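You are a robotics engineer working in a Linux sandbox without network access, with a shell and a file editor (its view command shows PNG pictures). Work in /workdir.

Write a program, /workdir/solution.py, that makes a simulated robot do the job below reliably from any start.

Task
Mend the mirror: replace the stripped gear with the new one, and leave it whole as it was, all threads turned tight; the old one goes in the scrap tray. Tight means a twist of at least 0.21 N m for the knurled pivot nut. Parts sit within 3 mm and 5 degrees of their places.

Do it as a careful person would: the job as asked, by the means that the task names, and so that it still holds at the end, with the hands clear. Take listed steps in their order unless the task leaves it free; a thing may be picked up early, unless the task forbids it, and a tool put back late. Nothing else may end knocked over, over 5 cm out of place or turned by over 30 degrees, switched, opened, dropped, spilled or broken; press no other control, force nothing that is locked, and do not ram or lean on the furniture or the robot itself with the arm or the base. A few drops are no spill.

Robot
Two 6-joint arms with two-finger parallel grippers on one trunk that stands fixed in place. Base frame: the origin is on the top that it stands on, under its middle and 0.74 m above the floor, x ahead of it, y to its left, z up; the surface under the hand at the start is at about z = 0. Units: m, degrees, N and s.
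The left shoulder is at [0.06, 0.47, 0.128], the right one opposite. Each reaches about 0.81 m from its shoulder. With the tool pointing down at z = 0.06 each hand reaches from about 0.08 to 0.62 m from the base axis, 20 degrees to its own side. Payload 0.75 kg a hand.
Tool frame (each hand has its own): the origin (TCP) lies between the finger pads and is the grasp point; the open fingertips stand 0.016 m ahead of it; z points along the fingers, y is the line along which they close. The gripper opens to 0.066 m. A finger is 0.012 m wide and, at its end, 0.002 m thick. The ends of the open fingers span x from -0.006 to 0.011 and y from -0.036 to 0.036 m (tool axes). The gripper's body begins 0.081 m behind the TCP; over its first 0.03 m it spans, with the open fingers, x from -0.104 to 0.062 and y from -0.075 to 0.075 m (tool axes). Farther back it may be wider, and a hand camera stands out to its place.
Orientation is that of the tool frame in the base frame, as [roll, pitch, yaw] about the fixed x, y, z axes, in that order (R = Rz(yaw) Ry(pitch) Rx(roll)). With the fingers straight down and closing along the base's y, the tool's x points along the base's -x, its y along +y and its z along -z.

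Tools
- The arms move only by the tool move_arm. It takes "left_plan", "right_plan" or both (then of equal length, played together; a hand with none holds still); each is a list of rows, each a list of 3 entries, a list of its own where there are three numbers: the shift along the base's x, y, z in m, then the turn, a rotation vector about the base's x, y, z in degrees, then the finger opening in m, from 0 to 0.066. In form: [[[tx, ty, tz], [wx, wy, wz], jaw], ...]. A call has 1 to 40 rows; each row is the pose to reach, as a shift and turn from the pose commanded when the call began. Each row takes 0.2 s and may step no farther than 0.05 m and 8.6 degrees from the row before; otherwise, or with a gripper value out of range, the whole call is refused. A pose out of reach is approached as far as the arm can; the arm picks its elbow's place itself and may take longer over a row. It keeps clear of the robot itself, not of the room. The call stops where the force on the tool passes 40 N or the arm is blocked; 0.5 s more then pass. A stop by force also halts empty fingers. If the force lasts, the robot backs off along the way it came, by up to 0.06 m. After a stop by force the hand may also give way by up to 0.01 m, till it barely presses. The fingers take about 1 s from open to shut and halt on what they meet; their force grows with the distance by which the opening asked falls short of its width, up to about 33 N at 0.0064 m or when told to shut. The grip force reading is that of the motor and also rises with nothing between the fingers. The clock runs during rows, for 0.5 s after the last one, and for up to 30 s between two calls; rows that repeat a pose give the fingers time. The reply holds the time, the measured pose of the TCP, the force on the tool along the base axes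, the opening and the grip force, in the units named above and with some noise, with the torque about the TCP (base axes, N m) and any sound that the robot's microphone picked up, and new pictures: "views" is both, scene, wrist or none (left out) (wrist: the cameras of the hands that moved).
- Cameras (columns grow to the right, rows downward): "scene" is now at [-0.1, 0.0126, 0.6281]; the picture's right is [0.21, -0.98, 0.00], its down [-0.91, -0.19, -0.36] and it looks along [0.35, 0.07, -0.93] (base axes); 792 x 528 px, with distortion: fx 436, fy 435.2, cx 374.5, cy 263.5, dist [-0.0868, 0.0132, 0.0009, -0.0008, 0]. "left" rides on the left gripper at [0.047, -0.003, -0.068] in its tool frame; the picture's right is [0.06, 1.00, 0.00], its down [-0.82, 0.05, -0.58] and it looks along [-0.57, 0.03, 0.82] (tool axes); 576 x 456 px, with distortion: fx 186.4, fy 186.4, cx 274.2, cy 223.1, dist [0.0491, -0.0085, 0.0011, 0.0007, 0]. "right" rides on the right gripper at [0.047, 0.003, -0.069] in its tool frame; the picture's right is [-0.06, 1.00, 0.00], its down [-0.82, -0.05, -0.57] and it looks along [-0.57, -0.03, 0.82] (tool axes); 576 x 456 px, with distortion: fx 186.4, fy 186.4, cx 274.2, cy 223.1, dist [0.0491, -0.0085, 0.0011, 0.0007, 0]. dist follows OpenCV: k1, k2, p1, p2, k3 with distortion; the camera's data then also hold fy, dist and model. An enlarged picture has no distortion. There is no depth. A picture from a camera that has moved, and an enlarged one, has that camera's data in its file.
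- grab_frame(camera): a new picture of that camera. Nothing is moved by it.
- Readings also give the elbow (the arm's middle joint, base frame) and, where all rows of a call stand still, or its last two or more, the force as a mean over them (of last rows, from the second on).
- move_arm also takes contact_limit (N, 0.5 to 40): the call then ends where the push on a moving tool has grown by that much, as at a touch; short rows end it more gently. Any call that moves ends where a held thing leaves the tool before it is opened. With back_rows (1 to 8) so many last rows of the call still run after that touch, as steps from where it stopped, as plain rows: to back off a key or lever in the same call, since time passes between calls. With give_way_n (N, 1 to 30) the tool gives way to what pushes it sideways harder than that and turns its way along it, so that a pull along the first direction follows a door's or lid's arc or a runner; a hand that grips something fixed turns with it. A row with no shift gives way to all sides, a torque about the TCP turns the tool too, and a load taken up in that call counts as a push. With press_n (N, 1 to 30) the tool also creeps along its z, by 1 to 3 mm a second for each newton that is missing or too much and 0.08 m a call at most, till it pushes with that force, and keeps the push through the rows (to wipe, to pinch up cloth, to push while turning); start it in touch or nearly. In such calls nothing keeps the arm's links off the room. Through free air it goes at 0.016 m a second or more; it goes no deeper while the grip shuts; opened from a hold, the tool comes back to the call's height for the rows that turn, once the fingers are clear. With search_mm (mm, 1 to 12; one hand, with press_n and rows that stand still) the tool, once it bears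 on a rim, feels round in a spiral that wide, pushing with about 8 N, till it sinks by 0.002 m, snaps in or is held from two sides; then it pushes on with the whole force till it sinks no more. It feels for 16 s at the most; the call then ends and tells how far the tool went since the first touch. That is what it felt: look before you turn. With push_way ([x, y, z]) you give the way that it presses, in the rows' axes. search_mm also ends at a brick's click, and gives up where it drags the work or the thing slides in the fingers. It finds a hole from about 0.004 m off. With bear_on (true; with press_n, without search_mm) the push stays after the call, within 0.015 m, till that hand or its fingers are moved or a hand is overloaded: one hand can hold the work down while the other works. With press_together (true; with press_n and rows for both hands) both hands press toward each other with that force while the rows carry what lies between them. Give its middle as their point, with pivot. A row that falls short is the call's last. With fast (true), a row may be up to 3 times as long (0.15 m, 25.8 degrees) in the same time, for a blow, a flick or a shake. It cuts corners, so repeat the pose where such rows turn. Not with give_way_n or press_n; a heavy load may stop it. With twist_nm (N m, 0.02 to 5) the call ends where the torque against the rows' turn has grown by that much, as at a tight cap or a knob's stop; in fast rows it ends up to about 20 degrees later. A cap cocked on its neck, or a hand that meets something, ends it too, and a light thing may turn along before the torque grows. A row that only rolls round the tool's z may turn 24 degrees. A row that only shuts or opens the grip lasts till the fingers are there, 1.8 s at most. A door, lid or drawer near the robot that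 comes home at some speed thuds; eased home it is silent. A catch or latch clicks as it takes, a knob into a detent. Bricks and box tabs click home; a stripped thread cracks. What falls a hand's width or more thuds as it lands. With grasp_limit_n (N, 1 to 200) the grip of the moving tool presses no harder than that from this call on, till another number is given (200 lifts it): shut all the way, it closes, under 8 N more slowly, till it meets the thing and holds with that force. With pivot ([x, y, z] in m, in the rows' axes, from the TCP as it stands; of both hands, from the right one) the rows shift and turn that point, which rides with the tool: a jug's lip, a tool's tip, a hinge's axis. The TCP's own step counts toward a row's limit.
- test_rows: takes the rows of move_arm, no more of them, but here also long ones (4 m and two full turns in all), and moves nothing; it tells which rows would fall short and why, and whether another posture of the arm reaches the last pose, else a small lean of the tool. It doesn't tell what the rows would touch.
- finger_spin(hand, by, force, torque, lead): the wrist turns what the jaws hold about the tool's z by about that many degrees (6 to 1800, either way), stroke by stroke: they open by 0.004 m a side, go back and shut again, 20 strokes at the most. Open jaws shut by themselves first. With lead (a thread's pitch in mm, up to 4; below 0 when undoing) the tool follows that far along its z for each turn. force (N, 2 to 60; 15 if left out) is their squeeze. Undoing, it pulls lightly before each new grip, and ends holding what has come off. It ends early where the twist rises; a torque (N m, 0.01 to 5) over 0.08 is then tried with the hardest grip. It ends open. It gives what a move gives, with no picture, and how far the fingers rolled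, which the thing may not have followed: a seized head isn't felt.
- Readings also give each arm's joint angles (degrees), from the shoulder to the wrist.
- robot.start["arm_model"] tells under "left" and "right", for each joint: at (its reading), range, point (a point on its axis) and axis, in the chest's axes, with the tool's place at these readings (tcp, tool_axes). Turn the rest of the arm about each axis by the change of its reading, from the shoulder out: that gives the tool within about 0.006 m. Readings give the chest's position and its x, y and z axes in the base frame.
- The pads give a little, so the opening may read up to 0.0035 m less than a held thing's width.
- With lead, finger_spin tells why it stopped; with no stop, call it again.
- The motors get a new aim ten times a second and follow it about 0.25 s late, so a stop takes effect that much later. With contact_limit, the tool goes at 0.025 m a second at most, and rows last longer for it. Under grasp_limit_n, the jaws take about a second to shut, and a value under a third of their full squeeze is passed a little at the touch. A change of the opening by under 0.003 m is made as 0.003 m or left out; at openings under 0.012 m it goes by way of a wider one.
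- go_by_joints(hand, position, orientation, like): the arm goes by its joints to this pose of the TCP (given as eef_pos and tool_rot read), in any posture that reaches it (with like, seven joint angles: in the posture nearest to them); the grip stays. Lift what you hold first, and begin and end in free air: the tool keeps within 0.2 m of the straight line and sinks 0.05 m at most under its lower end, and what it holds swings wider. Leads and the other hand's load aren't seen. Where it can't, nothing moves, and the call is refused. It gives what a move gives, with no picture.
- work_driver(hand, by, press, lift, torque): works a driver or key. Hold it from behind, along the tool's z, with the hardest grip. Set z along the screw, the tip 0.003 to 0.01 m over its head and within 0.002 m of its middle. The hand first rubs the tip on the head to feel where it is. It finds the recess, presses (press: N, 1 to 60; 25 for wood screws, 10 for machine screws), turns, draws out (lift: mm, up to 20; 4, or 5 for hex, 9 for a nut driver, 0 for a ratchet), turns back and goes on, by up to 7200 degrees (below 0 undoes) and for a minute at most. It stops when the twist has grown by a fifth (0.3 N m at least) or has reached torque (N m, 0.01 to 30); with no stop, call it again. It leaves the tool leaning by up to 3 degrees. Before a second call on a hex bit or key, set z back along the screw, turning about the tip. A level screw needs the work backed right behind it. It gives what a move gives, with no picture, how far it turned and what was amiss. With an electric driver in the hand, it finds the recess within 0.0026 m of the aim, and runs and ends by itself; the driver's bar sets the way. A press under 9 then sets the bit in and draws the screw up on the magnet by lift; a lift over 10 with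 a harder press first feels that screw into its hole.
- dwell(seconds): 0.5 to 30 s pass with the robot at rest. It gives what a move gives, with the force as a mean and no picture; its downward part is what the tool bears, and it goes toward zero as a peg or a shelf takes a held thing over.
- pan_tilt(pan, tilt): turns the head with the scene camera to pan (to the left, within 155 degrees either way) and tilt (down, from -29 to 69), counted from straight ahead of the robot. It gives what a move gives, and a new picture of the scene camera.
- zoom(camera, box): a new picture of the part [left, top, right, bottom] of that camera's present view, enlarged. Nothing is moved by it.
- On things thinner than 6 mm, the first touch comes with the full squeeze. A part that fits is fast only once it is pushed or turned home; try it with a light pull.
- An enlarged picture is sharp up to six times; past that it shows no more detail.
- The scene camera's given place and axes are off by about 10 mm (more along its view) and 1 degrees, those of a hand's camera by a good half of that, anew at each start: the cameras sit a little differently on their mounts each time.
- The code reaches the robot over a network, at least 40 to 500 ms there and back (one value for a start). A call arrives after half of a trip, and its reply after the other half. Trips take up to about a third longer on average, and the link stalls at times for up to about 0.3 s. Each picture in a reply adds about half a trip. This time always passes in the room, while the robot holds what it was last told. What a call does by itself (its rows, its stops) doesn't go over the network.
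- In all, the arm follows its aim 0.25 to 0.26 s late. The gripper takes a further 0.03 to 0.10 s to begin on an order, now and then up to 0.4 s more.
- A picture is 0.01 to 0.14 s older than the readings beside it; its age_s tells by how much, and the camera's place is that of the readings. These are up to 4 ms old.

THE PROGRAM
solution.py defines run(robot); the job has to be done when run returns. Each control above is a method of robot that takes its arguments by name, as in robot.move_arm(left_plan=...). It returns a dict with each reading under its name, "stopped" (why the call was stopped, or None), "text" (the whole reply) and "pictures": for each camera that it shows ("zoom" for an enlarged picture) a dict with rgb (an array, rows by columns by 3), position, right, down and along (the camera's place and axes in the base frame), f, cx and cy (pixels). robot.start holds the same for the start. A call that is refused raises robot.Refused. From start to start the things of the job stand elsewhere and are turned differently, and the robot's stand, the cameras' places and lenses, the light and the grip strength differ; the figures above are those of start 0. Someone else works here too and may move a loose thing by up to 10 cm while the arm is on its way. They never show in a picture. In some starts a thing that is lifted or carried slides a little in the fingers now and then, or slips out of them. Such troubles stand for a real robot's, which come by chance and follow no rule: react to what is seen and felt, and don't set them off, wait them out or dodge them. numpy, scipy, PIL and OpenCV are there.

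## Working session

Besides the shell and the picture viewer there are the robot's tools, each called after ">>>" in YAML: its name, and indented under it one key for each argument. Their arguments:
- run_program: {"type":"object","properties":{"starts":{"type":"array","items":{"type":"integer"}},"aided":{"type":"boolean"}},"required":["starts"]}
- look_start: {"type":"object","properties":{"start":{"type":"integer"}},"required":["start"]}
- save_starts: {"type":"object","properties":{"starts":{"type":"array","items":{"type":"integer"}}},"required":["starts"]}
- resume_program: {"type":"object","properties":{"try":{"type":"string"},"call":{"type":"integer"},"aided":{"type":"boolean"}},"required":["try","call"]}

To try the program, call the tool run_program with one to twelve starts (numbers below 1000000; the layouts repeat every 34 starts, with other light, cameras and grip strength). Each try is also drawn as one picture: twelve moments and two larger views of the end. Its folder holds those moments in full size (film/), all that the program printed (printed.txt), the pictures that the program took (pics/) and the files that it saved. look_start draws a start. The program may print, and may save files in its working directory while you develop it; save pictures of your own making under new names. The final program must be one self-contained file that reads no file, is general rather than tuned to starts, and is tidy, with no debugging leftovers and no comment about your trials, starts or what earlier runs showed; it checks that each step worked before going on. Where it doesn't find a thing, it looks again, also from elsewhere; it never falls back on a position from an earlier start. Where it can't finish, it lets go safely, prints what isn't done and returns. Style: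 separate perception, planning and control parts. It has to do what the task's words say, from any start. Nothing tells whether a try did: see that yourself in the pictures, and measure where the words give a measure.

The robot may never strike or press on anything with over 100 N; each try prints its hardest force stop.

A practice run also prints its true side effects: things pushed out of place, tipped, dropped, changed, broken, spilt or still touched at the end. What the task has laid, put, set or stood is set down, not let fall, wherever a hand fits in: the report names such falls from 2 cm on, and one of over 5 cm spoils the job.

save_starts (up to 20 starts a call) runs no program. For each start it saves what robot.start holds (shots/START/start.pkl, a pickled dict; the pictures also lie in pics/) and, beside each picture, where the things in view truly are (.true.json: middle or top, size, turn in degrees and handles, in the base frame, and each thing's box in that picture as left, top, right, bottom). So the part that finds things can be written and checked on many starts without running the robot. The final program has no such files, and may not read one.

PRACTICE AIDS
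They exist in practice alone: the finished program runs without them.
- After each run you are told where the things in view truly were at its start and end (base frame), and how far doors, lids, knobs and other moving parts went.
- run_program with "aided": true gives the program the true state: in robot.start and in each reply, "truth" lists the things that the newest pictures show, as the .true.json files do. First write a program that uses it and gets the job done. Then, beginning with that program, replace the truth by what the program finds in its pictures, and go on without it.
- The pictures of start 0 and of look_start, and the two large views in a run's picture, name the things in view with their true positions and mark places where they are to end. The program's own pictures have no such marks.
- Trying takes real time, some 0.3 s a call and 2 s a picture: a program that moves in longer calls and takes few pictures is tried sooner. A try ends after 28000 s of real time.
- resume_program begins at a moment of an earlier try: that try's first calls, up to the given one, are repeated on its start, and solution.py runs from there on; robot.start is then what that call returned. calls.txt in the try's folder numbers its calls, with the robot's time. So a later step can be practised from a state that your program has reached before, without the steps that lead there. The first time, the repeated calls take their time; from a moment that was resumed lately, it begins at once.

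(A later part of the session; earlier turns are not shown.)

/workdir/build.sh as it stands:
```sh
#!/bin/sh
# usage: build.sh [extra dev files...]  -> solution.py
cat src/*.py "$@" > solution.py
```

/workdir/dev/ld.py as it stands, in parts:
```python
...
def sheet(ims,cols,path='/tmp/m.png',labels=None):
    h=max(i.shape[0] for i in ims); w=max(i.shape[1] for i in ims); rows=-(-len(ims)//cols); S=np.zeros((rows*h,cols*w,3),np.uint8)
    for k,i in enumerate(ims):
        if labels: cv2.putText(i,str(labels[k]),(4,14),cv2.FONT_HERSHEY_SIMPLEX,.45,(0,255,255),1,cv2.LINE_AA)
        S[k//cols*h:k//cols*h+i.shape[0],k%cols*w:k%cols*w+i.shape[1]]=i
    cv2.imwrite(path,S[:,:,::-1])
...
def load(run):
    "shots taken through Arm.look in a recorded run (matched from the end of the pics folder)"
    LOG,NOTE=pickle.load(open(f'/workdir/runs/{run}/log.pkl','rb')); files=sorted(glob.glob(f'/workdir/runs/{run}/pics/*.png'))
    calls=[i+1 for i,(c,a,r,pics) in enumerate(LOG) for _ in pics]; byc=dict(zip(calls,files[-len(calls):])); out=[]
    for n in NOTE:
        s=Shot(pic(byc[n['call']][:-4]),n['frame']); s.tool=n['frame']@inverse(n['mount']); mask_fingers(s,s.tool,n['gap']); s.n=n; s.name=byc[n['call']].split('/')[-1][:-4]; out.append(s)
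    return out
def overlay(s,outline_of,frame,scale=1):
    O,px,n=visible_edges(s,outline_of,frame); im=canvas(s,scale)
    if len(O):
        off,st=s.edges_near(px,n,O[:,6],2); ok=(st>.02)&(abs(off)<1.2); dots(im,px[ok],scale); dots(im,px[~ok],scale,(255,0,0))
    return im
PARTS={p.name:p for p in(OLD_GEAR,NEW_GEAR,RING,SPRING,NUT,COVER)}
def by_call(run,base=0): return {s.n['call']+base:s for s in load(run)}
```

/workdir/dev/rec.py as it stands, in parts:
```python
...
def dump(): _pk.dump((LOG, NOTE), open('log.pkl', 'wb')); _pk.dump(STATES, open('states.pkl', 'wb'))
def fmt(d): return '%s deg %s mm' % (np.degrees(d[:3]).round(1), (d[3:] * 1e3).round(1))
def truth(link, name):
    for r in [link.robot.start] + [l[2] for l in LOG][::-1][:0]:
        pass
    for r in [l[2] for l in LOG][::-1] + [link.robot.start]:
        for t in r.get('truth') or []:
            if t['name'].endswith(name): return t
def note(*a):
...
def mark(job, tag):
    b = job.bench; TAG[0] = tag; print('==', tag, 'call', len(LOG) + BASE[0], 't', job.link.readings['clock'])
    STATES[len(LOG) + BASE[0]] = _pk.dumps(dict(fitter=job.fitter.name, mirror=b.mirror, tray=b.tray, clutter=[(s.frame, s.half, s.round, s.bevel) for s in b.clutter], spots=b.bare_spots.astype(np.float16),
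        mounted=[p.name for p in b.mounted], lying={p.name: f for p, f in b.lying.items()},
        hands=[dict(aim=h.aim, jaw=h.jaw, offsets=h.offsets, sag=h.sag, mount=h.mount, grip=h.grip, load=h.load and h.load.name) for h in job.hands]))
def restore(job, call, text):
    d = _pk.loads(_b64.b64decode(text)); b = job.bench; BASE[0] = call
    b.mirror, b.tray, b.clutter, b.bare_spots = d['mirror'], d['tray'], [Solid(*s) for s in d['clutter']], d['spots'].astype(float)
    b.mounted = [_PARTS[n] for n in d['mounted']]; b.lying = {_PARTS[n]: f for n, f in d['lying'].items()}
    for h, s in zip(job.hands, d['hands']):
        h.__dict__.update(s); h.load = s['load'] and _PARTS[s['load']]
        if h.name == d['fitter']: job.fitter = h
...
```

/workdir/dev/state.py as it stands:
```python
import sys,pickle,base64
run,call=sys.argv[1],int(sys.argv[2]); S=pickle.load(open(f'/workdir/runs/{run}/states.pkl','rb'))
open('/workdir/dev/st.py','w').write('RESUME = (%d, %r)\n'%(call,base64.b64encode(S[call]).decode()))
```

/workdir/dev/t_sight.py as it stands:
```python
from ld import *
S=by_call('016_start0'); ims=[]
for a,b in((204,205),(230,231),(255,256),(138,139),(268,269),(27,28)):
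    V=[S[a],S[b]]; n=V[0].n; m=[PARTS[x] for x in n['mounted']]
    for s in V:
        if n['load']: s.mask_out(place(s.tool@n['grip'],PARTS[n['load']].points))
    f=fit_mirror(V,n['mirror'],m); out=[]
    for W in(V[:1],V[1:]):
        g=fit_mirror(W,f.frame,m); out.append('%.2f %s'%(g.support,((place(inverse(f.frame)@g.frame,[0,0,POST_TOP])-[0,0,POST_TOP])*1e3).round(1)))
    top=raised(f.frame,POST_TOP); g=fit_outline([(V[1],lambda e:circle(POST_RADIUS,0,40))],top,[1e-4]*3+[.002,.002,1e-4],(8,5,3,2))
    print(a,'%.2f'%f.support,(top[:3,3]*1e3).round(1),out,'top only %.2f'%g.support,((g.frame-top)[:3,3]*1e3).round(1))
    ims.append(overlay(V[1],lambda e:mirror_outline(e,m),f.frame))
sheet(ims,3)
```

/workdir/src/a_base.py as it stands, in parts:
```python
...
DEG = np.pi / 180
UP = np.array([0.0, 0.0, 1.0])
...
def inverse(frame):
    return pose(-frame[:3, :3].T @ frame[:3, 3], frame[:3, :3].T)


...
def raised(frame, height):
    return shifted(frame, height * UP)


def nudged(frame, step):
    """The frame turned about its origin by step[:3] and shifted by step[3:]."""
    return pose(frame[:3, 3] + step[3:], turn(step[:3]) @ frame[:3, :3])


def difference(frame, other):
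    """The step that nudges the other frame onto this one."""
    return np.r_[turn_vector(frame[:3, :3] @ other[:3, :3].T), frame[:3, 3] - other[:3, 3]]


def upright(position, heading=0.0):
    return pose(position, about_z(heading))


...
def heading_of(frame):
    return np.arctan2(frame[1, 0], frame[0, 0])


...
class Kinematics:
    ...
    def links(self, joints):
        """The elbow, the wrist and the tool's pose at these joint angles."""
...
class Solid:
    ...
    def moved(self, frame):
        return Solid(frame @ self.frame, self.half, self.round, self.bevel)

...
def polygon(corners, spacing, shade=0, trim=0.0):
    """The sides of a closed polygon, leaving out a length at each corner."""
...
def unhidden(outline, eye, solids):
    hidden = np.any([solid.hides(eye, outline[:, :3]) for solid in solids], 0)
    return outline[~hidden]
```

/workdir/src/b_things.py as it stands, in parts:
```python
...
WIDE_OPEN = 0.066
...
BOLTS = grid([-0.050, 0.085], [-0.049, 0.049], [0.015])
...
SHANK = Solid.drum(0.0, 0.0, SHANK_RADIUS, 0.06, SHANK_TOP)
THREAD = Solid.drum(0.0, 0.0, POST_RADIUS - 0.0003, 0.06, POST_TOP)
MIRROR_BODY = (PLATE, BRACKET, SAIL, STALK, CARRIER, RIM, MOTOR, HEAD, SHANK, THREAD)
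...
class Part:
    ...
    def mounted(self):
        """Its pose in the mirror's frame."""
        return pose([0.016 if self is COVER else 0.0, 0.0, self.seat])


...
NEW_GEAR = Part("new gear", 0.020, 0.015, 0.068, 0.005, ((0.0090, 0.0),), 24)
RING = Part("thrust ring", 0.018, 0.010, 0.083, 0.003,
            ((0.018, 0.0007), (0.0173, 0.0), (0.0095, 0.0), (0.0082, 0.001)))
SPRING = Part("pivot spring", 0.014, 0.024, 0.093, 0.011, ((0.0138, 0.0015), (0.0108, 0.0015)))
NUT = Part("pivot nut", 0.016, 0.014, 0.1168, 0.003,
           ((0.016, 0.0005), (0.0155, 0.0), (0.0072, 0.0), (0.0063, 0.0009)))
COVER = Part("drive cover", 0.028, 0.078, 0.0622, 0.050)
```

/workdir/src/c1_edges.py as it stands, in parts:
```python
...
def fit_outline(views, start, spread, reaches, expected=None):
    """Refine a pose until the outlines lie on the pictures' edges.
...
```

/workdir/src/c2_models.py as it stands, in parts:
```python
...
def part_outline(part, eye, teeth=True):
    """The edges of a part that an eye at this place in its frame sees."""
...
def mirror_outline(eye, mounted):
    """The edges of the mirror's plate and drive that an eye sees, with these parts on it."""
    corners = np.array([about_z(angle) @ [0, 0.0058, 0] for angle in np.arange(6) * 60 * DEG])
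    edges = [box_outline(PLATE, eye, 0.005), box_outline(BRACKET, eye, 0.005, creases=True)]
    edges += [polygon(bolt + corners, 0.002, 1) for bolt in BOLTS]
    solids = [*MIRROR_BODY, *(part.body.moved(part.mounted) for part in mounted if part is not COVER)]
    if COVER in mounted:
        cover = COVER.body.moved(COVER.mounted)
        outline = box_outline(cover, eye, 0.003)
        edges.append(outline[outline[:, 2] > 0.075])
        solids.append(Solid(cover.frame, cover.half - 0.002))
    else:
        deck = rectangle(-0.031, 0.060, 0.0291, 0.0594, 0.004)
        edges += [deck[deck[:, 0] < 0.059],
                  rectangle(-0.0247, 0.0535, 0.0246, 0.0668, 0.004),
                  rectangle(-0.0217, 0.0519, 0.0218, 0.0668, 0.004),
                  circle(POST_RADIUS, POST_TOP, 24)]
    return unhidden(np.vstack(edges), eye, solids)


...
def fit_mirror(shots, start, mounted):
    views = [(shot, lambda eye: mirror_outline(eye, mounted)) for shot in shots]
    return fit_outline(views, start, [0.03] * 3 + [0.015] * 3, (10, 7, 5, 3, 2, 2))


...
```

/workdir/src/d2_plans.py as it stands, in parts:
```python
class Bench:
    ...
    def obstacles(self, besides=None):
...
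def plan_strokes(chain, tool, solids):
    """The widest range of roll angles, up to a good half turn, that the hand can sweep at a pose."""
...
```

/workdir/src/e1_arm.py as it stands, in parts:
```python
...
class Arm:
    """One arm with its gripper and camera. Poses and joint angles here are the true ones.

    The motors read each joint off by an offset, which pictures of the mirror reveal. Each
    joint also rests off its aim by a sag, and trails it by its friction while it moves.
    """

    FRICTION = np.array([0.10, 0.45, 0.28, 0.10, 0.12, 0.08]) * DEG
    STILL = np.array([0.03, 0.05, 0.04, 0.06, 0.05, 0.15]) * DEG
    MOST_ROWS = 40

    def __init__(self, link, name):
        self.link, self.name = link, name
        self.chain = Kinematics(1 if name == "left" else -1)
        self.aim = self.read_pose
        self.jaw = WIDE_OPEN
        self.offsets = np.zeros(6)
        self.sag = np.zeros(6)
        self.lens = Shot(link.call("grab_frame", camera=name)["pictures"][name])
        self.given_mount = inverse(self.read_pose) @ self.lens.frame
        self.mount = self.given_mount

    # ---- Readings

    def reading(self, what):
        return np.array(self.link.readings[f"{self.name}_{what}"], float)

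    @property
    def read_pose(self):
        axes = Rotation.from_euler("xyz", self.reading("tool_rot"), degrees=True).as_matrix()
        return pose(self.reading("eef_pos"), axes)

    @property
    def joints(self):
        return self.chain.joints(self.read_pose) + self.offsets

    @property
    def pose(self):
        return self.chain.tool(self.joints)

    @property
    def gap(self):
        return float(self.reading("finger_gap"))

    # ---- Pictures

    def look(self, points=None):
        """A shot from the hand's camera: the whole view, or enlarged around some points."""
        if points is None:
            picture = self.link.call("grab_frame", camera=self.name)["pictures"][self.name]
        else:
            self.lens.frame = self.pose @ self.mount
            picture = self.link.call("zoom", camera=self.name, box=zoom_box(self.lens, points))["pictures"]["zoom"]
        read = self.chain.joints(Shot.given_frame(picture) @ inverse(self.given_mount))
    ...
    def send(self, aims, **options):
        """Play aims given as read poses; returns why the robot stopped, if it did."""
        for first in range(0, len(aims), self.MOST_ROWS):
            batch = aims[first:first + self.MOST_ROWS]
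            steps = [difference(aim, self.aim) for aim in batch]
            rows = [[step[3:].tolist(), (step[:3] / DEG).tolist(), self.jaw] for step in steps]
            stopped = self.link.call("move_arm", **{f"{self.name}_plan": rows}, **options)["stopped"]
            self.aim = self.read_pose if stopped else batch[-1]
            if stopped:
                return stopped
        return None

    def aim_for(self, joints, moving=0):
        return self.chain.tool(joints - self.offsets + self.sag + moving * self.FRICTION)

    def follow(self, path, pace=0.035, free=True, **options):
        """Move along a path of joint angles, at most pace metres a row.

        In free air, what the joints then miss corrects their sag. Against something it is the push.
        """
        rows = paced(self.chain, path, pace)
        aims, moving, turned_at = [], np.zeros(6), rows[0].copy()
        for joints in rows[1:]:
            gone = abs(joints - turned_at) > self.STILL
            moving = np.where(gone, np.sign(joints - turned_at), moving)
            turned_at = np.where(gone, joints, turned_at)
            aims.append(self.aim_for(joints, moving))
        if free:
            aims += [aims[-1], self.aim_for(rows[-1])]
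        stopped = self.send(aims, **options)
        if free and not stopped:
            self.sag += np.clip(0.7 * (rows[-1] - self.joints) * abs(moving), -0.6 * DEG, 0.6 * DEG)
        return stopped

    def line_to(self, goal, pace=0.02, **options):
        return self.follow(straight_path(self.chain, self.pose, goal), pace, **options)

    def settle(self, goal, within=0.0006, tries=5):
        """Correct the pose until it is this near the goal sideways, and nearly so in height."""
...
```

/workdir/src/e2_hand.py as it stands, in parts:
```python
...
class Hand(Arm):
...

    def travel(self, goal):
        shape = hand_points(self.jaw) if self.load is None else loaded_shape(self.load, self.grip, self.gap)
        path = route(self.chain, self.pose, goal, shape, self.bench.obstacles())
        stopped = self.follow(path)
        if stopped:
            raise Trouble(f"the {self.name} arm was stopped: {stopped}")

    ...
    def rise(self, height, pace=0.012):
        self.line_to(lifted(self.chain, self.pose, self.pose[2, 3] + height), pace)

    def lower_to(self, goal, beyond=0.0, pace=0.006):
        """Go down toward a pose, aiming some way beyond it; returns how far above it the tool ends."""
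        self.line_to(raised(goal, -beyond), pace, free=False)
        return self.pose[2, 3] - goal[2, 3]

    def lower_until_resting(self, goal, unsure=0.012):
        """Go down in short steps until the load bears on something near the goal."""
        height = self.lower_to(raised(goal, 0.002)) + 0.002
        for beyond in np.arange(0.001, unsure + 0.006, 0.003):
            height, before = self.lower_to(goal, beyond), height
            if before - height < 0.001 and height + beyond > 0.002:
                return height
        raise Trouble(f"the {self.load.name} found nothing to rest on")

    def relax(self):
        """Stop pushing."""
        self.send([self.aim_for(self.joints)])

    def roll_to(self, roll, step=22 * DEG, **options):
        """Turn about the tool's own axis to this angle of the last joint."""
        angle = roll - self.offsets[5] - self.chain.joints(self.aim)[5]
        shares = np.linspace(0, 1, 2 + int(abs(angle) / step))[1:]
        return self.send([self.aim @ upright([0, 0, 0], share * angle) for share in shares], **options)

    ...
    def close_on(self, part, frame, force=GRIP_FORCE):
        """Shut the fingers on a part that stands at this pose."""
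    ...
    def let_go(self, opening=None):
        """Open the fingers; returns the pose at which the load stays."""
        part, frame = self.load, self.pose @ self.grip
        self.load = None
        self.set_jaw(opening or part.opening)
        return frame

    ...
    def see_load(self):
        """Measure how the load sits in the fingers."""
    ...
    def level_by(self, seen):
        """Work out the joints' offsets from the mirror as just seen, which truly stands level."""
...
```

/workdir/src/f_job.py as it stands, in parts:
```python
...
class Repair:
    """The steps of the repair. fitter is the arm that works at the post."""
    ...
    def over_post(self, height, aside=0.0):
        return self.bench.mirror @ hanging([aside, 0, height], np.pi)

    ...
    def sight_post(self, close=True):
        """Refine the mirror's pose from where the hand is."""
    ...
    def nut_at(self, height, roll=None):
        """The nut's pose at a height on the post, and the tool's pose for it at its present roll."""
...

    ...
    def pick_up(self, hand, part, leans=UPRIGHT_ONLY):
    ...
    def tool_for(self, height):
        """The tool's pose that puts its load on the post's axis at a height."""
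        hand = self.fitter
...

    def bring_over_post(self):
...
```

View /tmp/m.png

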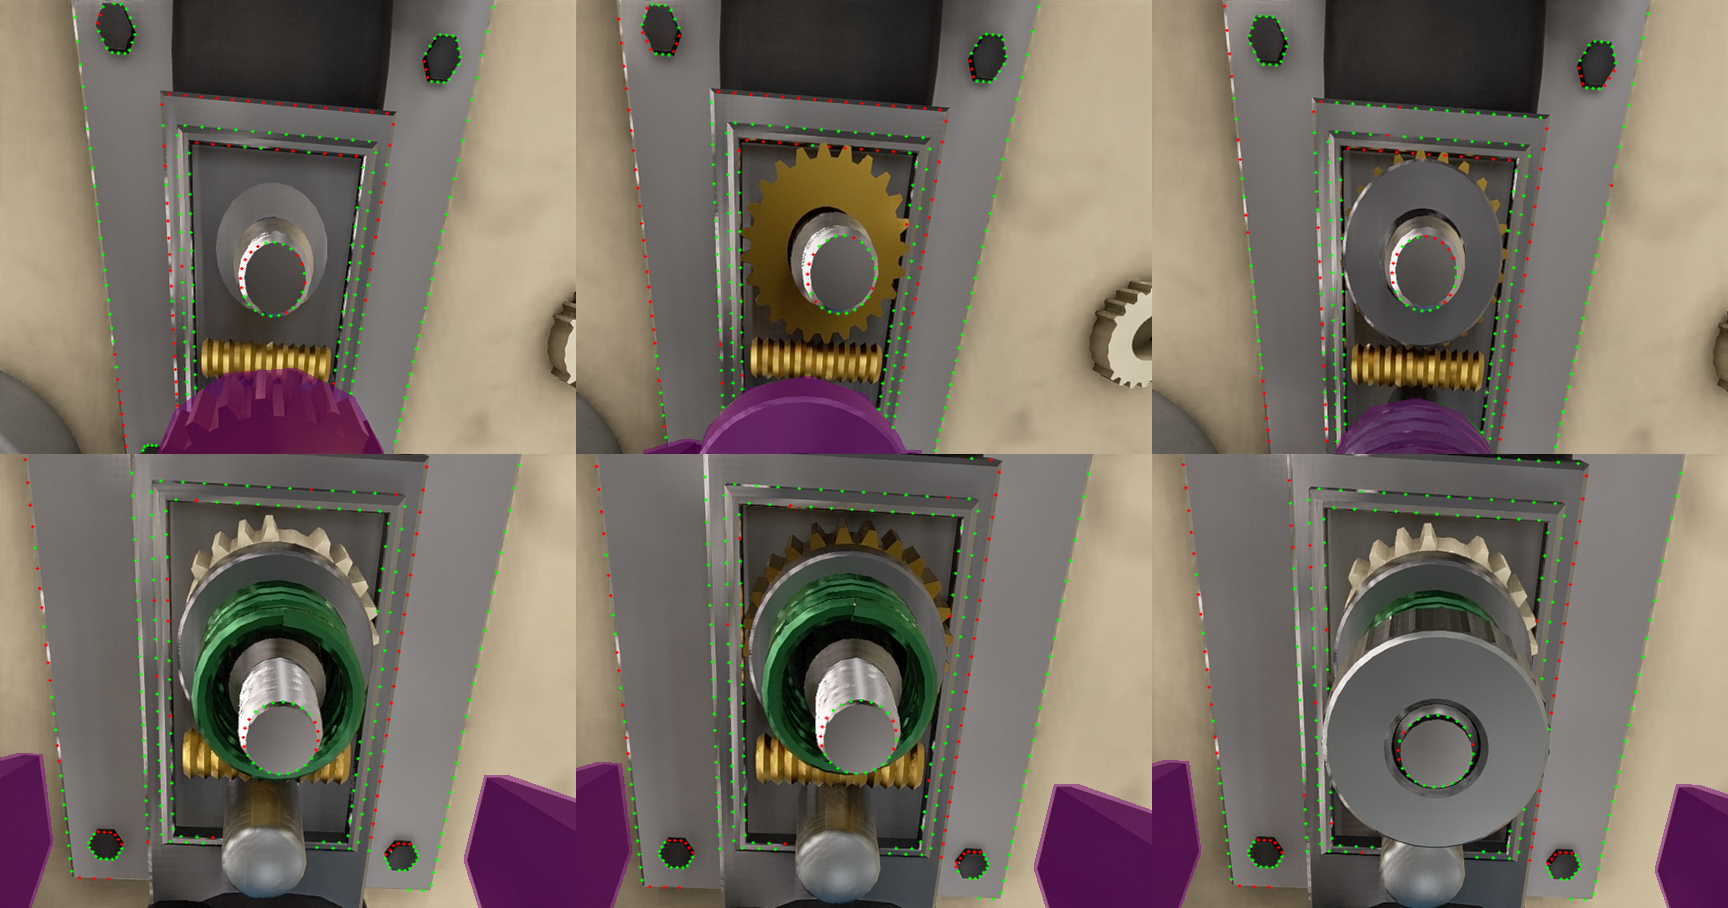

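```bash
cd /workdir && python3 - <<'E'
p='src/e1_arm.py'; s=open(p).read()
s=s.replace("np.array([0.10, 0.45, 0.28, 0.10, 0.12, 0.08]) * DEG","np.array([0.15, 0.60, 0.38, 0.16, 0.18, 0.13]) * DEG")
s=s.replace("        self.aim = self.read_pose\n        self.jaw","        self.aim, self.anchored = self.read_pose, False\n        self.jaw")
s=s.replace('''            self.aim = self.read_pose if stopped else batch[-1]
            if stopped:
                return stopped
        return None

    def aim_for(self, joints, moving=0):
        return self.chain.tool(joints - self.offsets + self.sag + moving * self.FRICTION)
''','''            self.aim = self.read_pose if stopped else batch[-1]
            if stopped:
                self.anchored = False
                return stopped
        return None

    def aim_for(self, joints, moving=0):
        reach = np.hypot(*(self.chain.links(joints)[1] - self.chain.shoulder)[:2])
        weight = np.array([0, -2.1 * reach, -0.45, 0, 0, 0]) * DEG
        return self.chain.tool(joints - self.offsets + weight + self.sag + moving * self.FRICTION)

    def anchor(self):
        """Command the present pose outright, since rows count from a command that is not read back."""
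        aim = self.aim_for(self.joints)
        self.link.call("go_by_joints", hand=self.name, position=aim[:3, 3].tolist(),
                       orientation=Rotation.from_matrix(aim[:3, :3]).as_euler("xyz", degrees=True).tolist(),
                       like=self.reading("joint angles").tolist())
        self.aim, self.anchored = aim, True
''')
s=s.replace("np.clip(0.7 * (rows[-1] - self.joints) * abs(moving), -0.6 * DEG, 0.6 * DEG)","np.clip(0.5 * (rows[-1] - self.joints) * abs(moving), -0.3 * DEG, 0.3 * DEG)")
s=s.replace('''    # ---- Pictures
''','''    @property
    def push(self):
        """The upward force on the tool; the joints' friction adds a few newtons to it."""
        return float(self.reading("contact_force")[2])

    # ---- Pictures
''')
open(p,'w').write(s)
p='src/e2_hand.py'; s=open(p).read()
s=s.replace('''    def travel(self, goal):
''','''    def travel(self, goal):
        if not self.anchored:
            self.anchor()
''')
s=s.replace('''        height = self.lower_to(raised(goal, 0.002)) + 0.002
        for beyond in np.arange(0.001, unsure + 0.006, 0.003):
            height, before = self.lower_to(goal, beyond), height
            if before - height < 0.001 and height + beyond > 0.002:
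                return height
''','''        for beyond in np.arange(-0.003, unsure + 0.006, 0.0025):
            height = self.lower_to(goal, beyond)
            if self.push > 9.0 or (self.push > 5.0 and height + beyond > 0.003) or height + beyond > 0.006:
                return height
''')
open(p,'w').write(s)
p='src/c2_models.py'; s=open(p).read()
s=s.replace('''    edges += [polygon(bolt + corners, 0.002, 1) for bolt in BOLTS]
''','''    for bolt in BOLTS:
        head = polygon(bolt + corners, 0.002, 1)
        head[(np.cross(head[:, 3:6], UP) * (eye - head[:, :3])).sum(1) > 0, 2] = 0.011
        edges.append(head)
''')
open(p,'w').write(s)
E
cd dev && python3 t_sight.py && cd .. && python3 dev/state.py 016_start0 279 && cat > dev/x5.py <<'E'
def tz(h): return float(h.reading('ft_torque')[2])
def tr(job):
    h = job.fitter; h.link.call('grab_frame', camera=h.name); t = truth(h.link, 'nut'); print('    truth', t.get('centre'), t.get('yaw'), t.get('tilt'), {k: v for k, v in t.items() if k not in ('name', 'centre', 'yaw', 'tilt', 'size', 'box')})
def run(robot):
    job = Repair(robot)
    try:
        restore(job, *RESUME); h = job.fitter; h.sag[:] = 0; p0 = h.pose; h.anchor(); note('anchor', difference(h.pose, p0))
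        job.bring_over_post()
        for height in (.131, .128, .125, .122):
            note('down', height, h.lower_to(job.tool_for(height)), difference(h.pose, job.tool_for(height)), h.push)
        tr(job); mark(job, 'nut on lead')
        low, high = plan_strokes(h.chain, h.pose, job.bench.obstacles()); print(np.degrees([low, high]))
        h.roll_to(high); note('stroke', h.pose[:3, 3], tz(h), h.push); tr(job); h.relax()
        for k in range(8):
            h.let_go(.042); h.roll_to(low)
            frame, tool = job.nut_at(.1268 - .001 * (k + .5)); h.settle(tool, .0008, 2); h.close_on(NUT, frame, 15)
            h.roll_to(high); note('stroke', difference(h.pose, tool)[3:], tz(h), h.push, h.joints[5] / DEG); tr(job)
        h.let_go(.042); mark(job, 'nut nearly down')
    finally:
        dump()
E
./build.sh dev/rec.py dev/st.py dev/x5.py
```

```text
204 0.74 [141.4 104.5 133.7] ['0.87 [ 0.1  0.1 -0.1]', '0.72 [ 0.   0.  -0.2]'] top only 0.50 [-0.1 -0.6  0. ]
230 0.77 [141.4 103.9 134.2] ['0.87 [ 0.   0.2 -1. ]', '0.67 [-0. -0.  0.]'] top only 0.57 [ 0.7 -0.6  0. ]
255 0.75 [141.5 104.  134.3] ['0.85 [ 0.  -0.1 -0.1]', '0.66 [-0.1  0.   0. ]'] top only 0.42 [-0.2 -0.3  0. ]
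138 0.80 [140.6 103.7 134. ] ['0.83 [ 0.1 -0.  -0.6]', '0.83 [ 0.   0.1 -0. ]'] top only 0.72 [ 0.3 -0.9  0. ]
268 0.81 [142.1 104.3 134.2] ['0.84 [ 0.2 -0.1 -0.6]', '0.81 [-0.1  0.2  0.3]'] top only 0.70 [ 0.3 -1.   0. ]
27 0.75 [139.7 102.9 133.8] ['0.84 [ 0.5  0.1 -0.5]', '0.80 [0.4 0.  0.1]'] top only 0.82 [ 0.2 -0.7 -0. ]
```

>>> resume_program:
  try: "016_start0"
  call: 279
  aided: true

```text
start 0: the program ran to its end; ended at 497 s after 64 calls; force stops 1, the hardest at 42 N; side effects: none; picture: runs/018_start0/film.png
truly, at the start (base frame, m): new gear middle [0.078, 0.246, 0.008], turned -74.0 degrees; drive cover middle [0.135, 0.085, 0.101], turned -90.0 degrees; scrap top [0.227, -0.158, 0.004], turned -59.0 degrees; paint tin middle [0.645, 0.62, 0.03], turned -84.0 degrees; parts box middle [0.635, -0.43, 0.035], turned -85.0 degrees
truly, at the end (base frame, m): new gear middle [0.135, 0.1, 0.076], turned -104.0 degrees; thrust ring middle [0.135, 0.1, 0.088], turned -89.0 degrees; pivot spring middle [0.134, 0.101, 0.105], turned -89.0 degrees; knurled pivot nut middle [0.135, 0.1, 0.125], turned -150.0 degrees; drive cover middle [-0.026, 0.177, 0.039], turned -106.0 degrees; stripped gear middle [0.273, 0.076, 0.008], turned -67.0 degrees; scrap top [0.227, -0.158, 0.004], turned -59.0 degrees; scrap tray middle [0.227, -0.158, 0.014], turned -59.0 degrees; leaflet middle [0.467, -0.024, 0.133], turned -82.0 degrees; parts box middle [0.635, -0.43, 0.035], turned -85.0 degrees
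[282] anchor [-0.  -0.1 -0. ] deg [ 0.2 -0.2  0.1] mm
[284] load pivot nut 0.66/156 [ 0.1 -0.1 -0. ] deg [0.4 0.  0.1] mm
[286] sight post  0.76/536 [ 0.   0.2 -0. ] deg [-1.2 -0.4 -0.4] mm
[289] over [-0.1 -0.2  0.2] deg [ 0.3 -0.1  0.3] mm
[290] down 0.1310 0.0012 [-0.1  0.2  0.1] deg [0.  0.  1.2] mm 3.3000
[291] down 0.1280 0.0011 [-0.  -0.1 -0.2] deg [0.4 0.5 1.1] mm 2.6000
[292] down 0.1250 0.0029 [-0.1  0.  -0.1] deg [0.7 0.5 2.9] mm 13.7000
[293] down 0.1220 0.0059 [-0.4  0.  -0. ] deg [0.8 0.5 5.9] mm 16.8000
    truth [0.135, 0.1, 0.134] -102.0 0 {'foot_top_z': [0.127, 0.141]}
== nut on lead call 294 t 421.7
[-100.  120.]
[295] stroke [0.1426 0.1025 0.148 ] 0.0600 12.4000
    truth [0.135, 0.1, 0.134] 148.0 0 {'foot_top_z': [0.127, 0.141]}
[303] stroke [ 0.0016 -0.0006  0.0001] 0.0300 0.2000 119.1791
    truth [0.135, 0.1, 0.133] -66.0 0 {'foot_top_z': [0.126, 0.14]}
[308] stroke [ 0.0016 -0.0003  0.0007] 0.0100 0.8000 119.3820
    truth [0.135, 0.1, 0.132] 75.0 0 {'foot_top_z': [0.125, 0.139]}
[314] stroke [ 0.0014 -0.0002 -0.0006] 0.0200 -0.6000 119.5674
    truth [0.135, 0.1, 0.131] -144.0 0 {'foot_top_z': [0.124, 0.138]}
[320] stroke [ 0.0012 -0.0004 -0.0018] 0.0000 -2.4000 119.4020
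    truth [0.135, 0.1, 0.13] -3.0 0 {'foot_top_z': [0.123, 0.137]}
[325] stroke [ 0.0029 -0.001  -0.0006] 0.0600 -0.5000 119.4258
    truth [0.135, 0.1, 0.129] 145.0 0 {'foot_top_z': [0.122, 0.136]}
[331] stroke [ 0.0017 -0.0004 -0.0005] 0.0100 0.6000 119.3388
    truth [0.135, 0.1, 0.128] -72.0 0 {'foot_top_z': [0.121, 0.135]}
[336] stroke [ 0.0013 -0.0006  0.0002] 0.0300 -1.7000 119.2123
    truth [0.135, 0.1, 0.127] 69.0 0 {'foot_top_z': [0.12, 0.134]}
[341] stroke [ 0.0021 -0.0008  0.0007] 0.0600 -3.0000 119.1422
    truth [0.135, 0.1, 0.125] -150.0 0 {'foot_top_z': [0.118, 0.132]}
== nut nearly down call 343 t 496.8
```

```bash
cd /workdir && python3 - <<'E'
p='src/c2_models.py'; s=open(p).read()
a=s.index("    for bolt in BOLTS:"); b=s.index("    solids = [*MIRROR_BODY")
s=s[:a]+"    edges += [polygon(bolt + corners, 0.002, 1) for bolt in BOLTS]\n"+s[b:]
open(p,'w').write(s)
E
python3 dev/state.py 018_start0 343 && cat > dev/x5.py <<'E'
def tz(h): return float(h.reading('ft_torque')[2])
def tr(job):
    h = job.fitter; h.link.call('grab_frame', camera=h.name); t = truth(h.link, 'nut'); return t.get('foot_top_z'), t.get('yaw')
def run(robot):
    job = Repair(robot)
    try:
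        restore(job, *RESUME); h = job.fitter; h.anchored = True
        low, high = -100 * DEG, 120 * DEG
        for force, step in ((12, 15), (12, 15), (25, 5), (200, 5)):
            h.roll_to(low); frame, tool = job.nut_at(.117); h.settle(tool, .0008, 2); h.close_on(NUT, frame, force); print('force', force, h.reading('gripper_force'), tr(job))
            for a in np.arange(1, 15 if step == 15 else 13) * step:
                h.roll_to(low + a * DEG); r = h.link.call('dwell', seconds=.5) if step < 15 else None
                print(a, '%.1f' % (h.joints[5] / DEG + 100), tz(h), tr(job) if a % (3 * step) == 0 else '', end=' | ')
            print(); h.let_go(.042); mark(job, 'after %s' % force)
        print(h.link.readings['text'])
    finally:
        dump()
E
./build.sh dev/rec.py dev/st.py dev/x5.py
```

```text
(no output)
```

>>> resume_program:
  try: "018_start0"
  call: 343
  aided: true

```text
start 0: the program ran to its end; ended at 591 s after 113 calls; force stops 0; side effects: none; picture: runs/019_start0/film.png
truly, at the start (base frame, m): new gear middle [0.078, 0.246, 0.008], turned -74.0 degrees; drive cover middle [0.135, 0.085, 0.101], turned -90.0 degrees; scrap top [0.227, -0.158, 0.004], turned -59.0 degrees; paint tin middle [0.645, 0.62, 0.03], turned -84.0 degrees; parts box middle [0.635, -0.43, 0.035], turned -85.0 degrees
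truly, at the end (base frame, m): new gear middle [0.135, 0.1, 0.076], turned -105.0 degrees; thrust ring middle [0.135, 0.1, 0.088], turned -90.0 degrees; pivot spring middle [0.134, 0.101, 0.105], turned -93.0 degrees; knurled pivot nut middle [0.135, 0.1, 0.124], turned -101.0 degrees; drive cover middle [-0.026, 0.177, 0.039], turned -106.0 degrees; stripped gear middle [0.273, 0.076, 0.008], turned -67.0 degrees; scrap top [0.227, -0.158, 0.004], turned -59.0 degrees; scrap tray middle [0.227, -0.158, 0.014], turned -59.0 degrees; leaflet middle [0.467, -0.024, 0.133], turned -82.0 degrees; parts box middle [0.635, -0.43, 0.035], turned -85.0 degrees
force 12 9.9 ([0.118, 0.132], -150.0)
15 14.4 0.04  | 30 29.3 0.03  | 45 44.8 0.05 ([0.118, 0.132], 168.0) | 60 59.5 0.03  | 75 74.2 0.03  | 90 89.3 0.06 ([0.118, 0.132], 124.0) | 105 104.6 0.03  | 120 119.8 0.06  | 135 134.5 0.04 ([0.118, 0.132], 80.0) | 150 149.4 -0.02  | 165 164.8 0.03  | 180 179.8 0.0 ([0.118, 0.132], 35.0) | 195 194.4 0.07  | 210 209.7 0.04  | 
== after 12 call 369 t 516.9
force 12 9.8 ([0.117, 0.131], 5.0)
15 14.3 0.06  | 30 29.4 0.05  | 45 44.6 0.09 ([0.117, 0.131], -39.0) | 60 59.2 0.07  | 75 74.4 0.08  | 90 89.6 0.07 ([0.117, 0.131], -84.0) | 105 103.7 0.2  | 120 118.7 0.15  | 135 133.9 0.21 ([0.117, 0.131], -96.0) | 150 148.6 0.27  | 165 164.0 0.08  | 180 179.3 0.12 ([0.117, 0.131], -97.0) | 195 194.3 0.09  | 210 209.1 0.13  | 
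== after 12 call 391 t 534.5
force 25 22.5 ([0.117, 0.131], -97.0)
5 4.2 0.06  | 10 9.0 0.12  | 15 13.3 0.23 ([0.117, 0.131], -97.0) | 20 17.9 0.31  | 25 23.6 0.24  | 30 29.4 0.1 ([0.117, 0.131], -98.0) | 35 33.6 0.2  | 40 38.1 0.36  | 45 44.2 0.15 ([0.117, 0.131], -98.0) | 50 48.1 0.32  | 55 53.7 0.26  | 60 58.1 0.37 ([0.117, 0.131], -99.0) | 
== after 25 call 423 t 563.5
force 200 33.0 ([0.117, 0.131], -99.0)
5 3.5 0.25  | 10 9.6 0.08  | 15 13.4 0.26 ([0.117, 0.131], -99.0) | 20 17.4 0.39  | 25 22.4 0.45  | 30 27.5 0.46 ([0.117, 0.131], -100.0) | 35 33.8 0.19  | 40 38.3 0.24  | 45 42.3 0.45 ([0.117, 0.131], -101.0) | 50 48.5 0.24  | 55 53.9 0.17  | 60 58.4 0.26 ([0.117, 0.131], -101.0) | 
== after 200 call 456 t 591.4
clock: 591.4
left_eef_pos: [0.1317, 0.1138, 0.1363]
left_tool_rot: [178.5, -3.8, 144.2]
left_contact_force: [-0.1, 1.6, -0.6]
left_mean force: [-0.04, 0.65, -0.53]
left_ft_torque: [-0.08, -0.02, -0.01]
left_finger_gap: 0.0421
left_gripper_force: 0.2
left_joint angles: [77.8, 5.7, 0.0, 100.8, 1.5, 77.4, 41.6]
left_elbow: [0.079, 0.383, 0.421]
right_eef_pos: [0.3008, -0.4706, 0.3255]
right_tool_rot: [-179.9, -0.8, -179.9]
right_contact_force: [0.2, 0.1, 0.2]
right_mean force: [-0.3, 0.11, -0.16]
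right_ft_torque: [-0.01, 0.02, -0.02]
right_finger_gap: 0.0659
right_gripper_force: 0.1
right_joint angles: [-0.1, -19.0, 0.0, 90.7, -0.1, 109.1, -0.2]
right_elbow: [0.0189, -0.47, 0.4311]
left joints allow a turn about the tool's z of: [210.0, -130.0]
chest position: [0.0002, -0.0001, 0.1278]
chest axes: [[1.0, 0.0, 0.0], [0.0, 1.0, 0.0], [0.0, 0.0, 1.0]]
head pan, tilt: [11.9, 68.8]
stops so far: 1, the hardest at 42 N
```

```bash
cd /workdir
python3 dev/state.py 019_start0 456 && cat > dev/x5.py <<'E'
def tr(job):
    h = job.fitter; h.link.call('grab_frame', camera=h.name); t = truth(h.link, 'cover'); return t.get('centre'), t.get('foot_top_z'), t.get('yaw'), t.get('tilt')
def run(robot):
    job = Repair(robot)
    try:
        restore(job, *RESUME); h = job.fitter; h.anchored = True; b = job.bench; b.mounted.append(NUT); h.jaw = WIDE_OPEN
        h.rise(.04); h.travel(job.over_post(.175, .016)); job.sight_post()
        seen = b.mirror; b.mirror = upright(np.r_[seen[:2, 3], 0], heading_of(seen)); b.mirror = h.level_by(seen); print(np.degrees(h.offsets))
        job.pick_up(h, COVER); h.travel(job.tool_for(.145)); h.see_load(); h.line_to(job.tool_for(.074), .012); mark(job, 'cover over')
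        for du, dv, yaw in ((0, 0, 0), (1.5, 0, 0), (-1.5, 0, 0), (0, 1.5, 0), (0, -1.5, 0), (0, 0, 2), (0, 0, -2), (3, 0, 0), (-3, 0, 0), (0, 3, 0), (0, -3, 0), (0, 0, 0)):
            G = lambda z: nudged(job.tool_for(z), np.r_[0, 0, yaw * DEG, b.mirror[:3, :3] @ [du * 1e-3, dv * 1e-3, 0]])
            h.line_to(G(.071)); h.settle(G(.071), .0005, 3); out = [fmt(difference(h.pose, job.tool_for(.071)))]
            for z in (.066, .063, .060):
                out.append('%.1f/%.0fN' % (1e3 * (z + h.lower_to(G(z))), h.push))
            print((du, dv, yaw), *out, fmt(difference(h.pose, job.tool_for(.0622))), tr(job)); h.relax(); h.line_to(raised(h.pose, .011), .006)
        h.see_load()
    finally:
        dump()
E
./build.sh dev/rec.py dev/st.py dev/x5.py
```

```text
(no output)
```

>>> resume_program:
  try: "019_start0"
  call: 456
  aided: true

```text
start 0: the program ran to its end; ended at 707 s after 121 calls; force stops 0; side effects: dm cover is still touched; picture: runs/020_start0/film.png
truly, at the start (base frame, m): new gear middle [0.078, 0.246, 0.008], turned -74.0 degrees; drive cover middle [0.135, 0.085, 0.101], turned -90.0 degrees; scrap top [0.227, -0.158, 0.004], turned -59.0 degrees; paint tin middle [0.645, 0.62, 0.03], turned -84.0 degrees; parts box middle [0.635, -0.43, 0.035], turned -85.0 degrees
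truly, at the end (base frame, m): drive cover middle [0.135, 0.084, 0.113], turned -90.0 degrees; stripped gear middle [0.273, 0.076, 0.008], turned -67.0 degrees; scrap top [0.227, -0.158, 0.004], turned -59.0 degrees; scrap tray middle [0.227, -0.158, 0.014], turned -59.0 degrees; leaflet middle [0.467, -0.024, 0.133], turned -82.0 degrees; parts box middle [0.635, -0.43, 0.035], turned -85.0 degrees
[462] sight post  0.81/567 [ 0.  -0.2 -0. ] deg [0.4 1.1 0.3] mm
[-0.0805  0.1145 -0.1998  0.7232 -2.1014  0.0655]
[464] find drive cover 1.00/124 [0.2 0.2 0.5] deg [ 0.9 -1.3 -2.6] mm
[466] near drive cover 1.00/124 [-0.  0.  0.] deg [0.4 0.2 0.4] mm
[471] load drive cover 0.96/98 [-0.2  0.  -0. ] deg [-0.2 -0.4 -0.2] mm
[473] load drive cover 0.91/98 [-0.   0.1 -0. ] deg [0.1 0.1 0.1] mm
== cover over call 474 t 615.8
(0, 0, 0) [-0.1  0.1  0.1] deg [0.1 0.4 0.1] mm 65.4/3N 62.4/6N 62.3/10N [-0.1  0.   0.1] deg [0.3 0.2 0.1] mm ([0.135, 0.085, 0.102], [0.063, 0.141], -90.0, 0)
(1.5, 0, 0) [-0.   0.   0.1] deg [ 0.4 -1.8  0.2] mm 66.8/3N 64.4/6N 62.4/9N [0.3 0.  0.1] deg [ 0.1 -1.   0.2] mm ([0.135, 0.084, 0.102], [0.062, 0.142], -90.0, 1)
(-1.5, 0, 0) [0.2 0.  0.1] deg [-0.4  1.6 -0.2] mm 66.9/4N 65.1/4N 62.2/6N [-0.6 -0.2  0. ] deg [-0.1  1.  -0. ] mm ([0.135, 0.085, 0.102], [0.063, 0.141], -90.0, 0)
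(0, 1.5, 0) [-0.1  0.   0.1] deg [ 1.  -0.1  0.9] mm 65.9/4N 64.7/1N 62.2/6N [-0.3  0.  -0. ] deg [0.5 0.9 0. ] mm ([0.135, 0.085, 0.102], [0.063, 0.141], -90.0, 0)
(0, -1.5, 0) [-0.1  0.1  0.1] deg [-1.2  0.2  0.4] mm 65.4/4N 63.8/0N 62.0/9N [ 0.1 -0.2  0.2] deg [-0.3  0.  -0.2] mm ([0.135, 0.085, 0.102], [0.063, 0.141], -90.0, 0)
(0, 0, 2) [ 0.2 -0.1  2.1] deg [-0.3  0.3 -0.8] mm 66.3/4N 65.0/10N 62.5/7N [-0.2 -0.   1. ] deg [ 0.2 -0.7  0.3] mm ([0.135, 0.084, 0.102], [0.063, 0.142], -89.0, 1)
(0, 0, -2) [ 0.1  0.1 -1.9] deg [ 0.1  0.1 -0. ] mm 67.3/3N 65.8/4N 64.3/11N [-0.5 -0.1 -1.1] deg [ 0.5 -0.4  2.1] mm ([0.135, 0.084, 0.104], [0.064, 0.144], -91.0, 1)
(3, 0, 0) [ 0.1  0.  -0.1] deg [ 0.3 -2.5 -0.2] mm 66.9/3N 64.4/5N 63.2/8N [-0.3 -0.1  0.4] deg [ 0.1 -2.7  1. ] mm ([0.135, 0.082, 0.103], [0.062, 0.144], -90.0, 3)
(-3, 0, 0) [-0.3 -0.1  0.1] deg [-0.1  2.4  1. ] mm 67.1/10N 64.4/6N 62.0/10N [-0.3 -0.1 -0.1] deg [ 0.1  2.5 -0.2] mm ([0.135, 0.087, 0.102], [0.062, 0.142], -90.0, 2)
(0, 3, 0) [ 0.1  0.  -0.1] deg [ 2.9  0.1 -0.1] mm 66.8/4N 62.4/3N 61.9/11N [ 0.1  0.2 -0.1] deg [ 1.   0.1 -0.3] mm ([0.136, 0.085, 0.102], [0.063, 0.141], -90.0, 0)
(0, -3, 0) [-0.1  0.1 -0. ] deg [-3.5 -0.1  0.6] mm 66.0/3N 64.4/5N 61.6/9N [-0.1 -0.2  0.1] deg [-0.4  0.6 -0.6] mm ([0.135, 0.085, 0.102], [0.063, 0.141], -90.0, 0)
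(0, 0, 0) [-0.1  0.  -0. ] deg [-0.3 -0.2  0.7] mm 66.6/4N 63.5/3N 61.7/9N [0.1 0.  0.1] deg [-0.1 -0.1 -0.5] mm ([0.135, 0.084, 0.102], [0.063, 0.141], -90.0, 0)
[577] load drive cover 0.91/98 [-0.3  0.1 -0. ] deg [ 0.4  0.4 -0.4] mm
```

```bash
cd /workdir/dev && cat > t_top.py <<'E'
from ld import *
S=by_call('016_start0'); ims=[]
def top_outline(part,eye):
    O=part_outline(part,eye); return O[O[:,2]>part.height-.002]
for a,b in((27,28),(138,139),(160,161),(177,178),(204,205),(217,218),(243,244),(268,269)):
    V=[S[a],S[b]]; n=V[0].n; m=[PARTS[x] for x in n['mounted']]; f=fit_mirror(V,n['mirror'],m); out=[]
    for part in(NEW_GEAR,RING,SPRING,NUT):
        G=f.frame@part.mounted; oo=lambda e:unhidden(top_outline(part,e),e,[s.moved(inverse(part.mounted)) for s in(SHANK,THREAD)])
        g=max((fit_outline([(V[1],oo)],G@upright([0,0,0],ph),[.005,.005,.1,.001,.001,.002],(8,5,3,2,2)) for ph in(np.arange(4)*np.pi/48 if part.teeth else[0])),key=lambda g:g.support)
        out.append('%s %.2f %s'%(part.name[-4:],g.support,((g.frame-G)[:3,3]*1e3).round(1)))
        if m and part.seat==m[-1].seat: ims.append(overlay(V[1],oo,g.frame))
    print([p.name[-4:] for p in m][-1:],' | '.join(out))
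sheet(ims,4)
print(set(k for l in pickle.load(open('../runs/020_start0/log.pkl','rb'))[0] for k in l[2] if not k.startswith(('left','right'))))
E
python3 t_top.py
```

```text
[' nut'] gear 0.54 [0.  0.5 1.8] | ring 0.53 [0.  0.1 0.2] | ring 0.23 [-0.2  0.7  0.1] |  nut 0.74 [0.1 0.2 1. ]
['ring'] gear 0.59 [0.  0.3 1.7] | ring 0.77 [0.1 0.1 0.7] | ring 0.81 [ 0.1 -0.1 -0.6] |  nut 0.47 [-0.1 -0.2 -0.8]
['ring'] gear 0.48 [0.2 0.3 2.2] | ring 0.92 [0.  0.1 0.7] | ring 0.26 [-0.1 -0.  -0.4] |  nut 0.37 [ 0.3 -0.1 -1. ]
['gear'] gear 0.77 [-0.5  0.2  1.6] | ring 0.32 [-0.3  1.1  0.2] | ring 0.32 [-0.5  0.9  1.8] |  nut 0.37 [-0.3 -0.2 -0.8]
[] gear 0.31 [ 0.6 -0.7  2.3] | ring 0.31 [ 0.2 -1.2  0.4] | ring 0.18 [ 0.4 -0.5  0.7] |  nut 0.34 [ 0.1  0.6 -0.3]
['gear'] gear 0.99 [-0.1  0.5  1.4] | ring 0.28 [0.  0.9 0.2] | ring 0.38 [-0.2  0.8  2. ] |  nut 0.38 [-0.4  0.1 -0.4]
['ring'] gear 0.49 [-0.   0.7  1.7] | ring 0.86 [-0.4  0.3  0.9] | ring 0.34 [ 0.1 -0.1  0.3] |  nut 0.38 [0.1 0.5 0.6]
['ring'] gear 0.65 [-0.1  0.6  1.5] | ring 0.75 [-0.3  0.1  0.8] | ring 0.53 [ 0.   0.4 -0.4] |  nut 0.47 [-0.3  0.  -0.1]
{'clock', '3.59 times; it has an f, cx and cy of its own', 'truth', 'chest axes', '1.98 times; it has an f, cx and cy of its own', 'head pan, tilt', '1.71 times; it has an f, cx and cy of its own', '1.16 times; it has an f, cx and cy of its own', '1.89 times; it has an f, cx and cy of its own', 'stops so far', 'chest position', 'taken', 'stopped'}
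```

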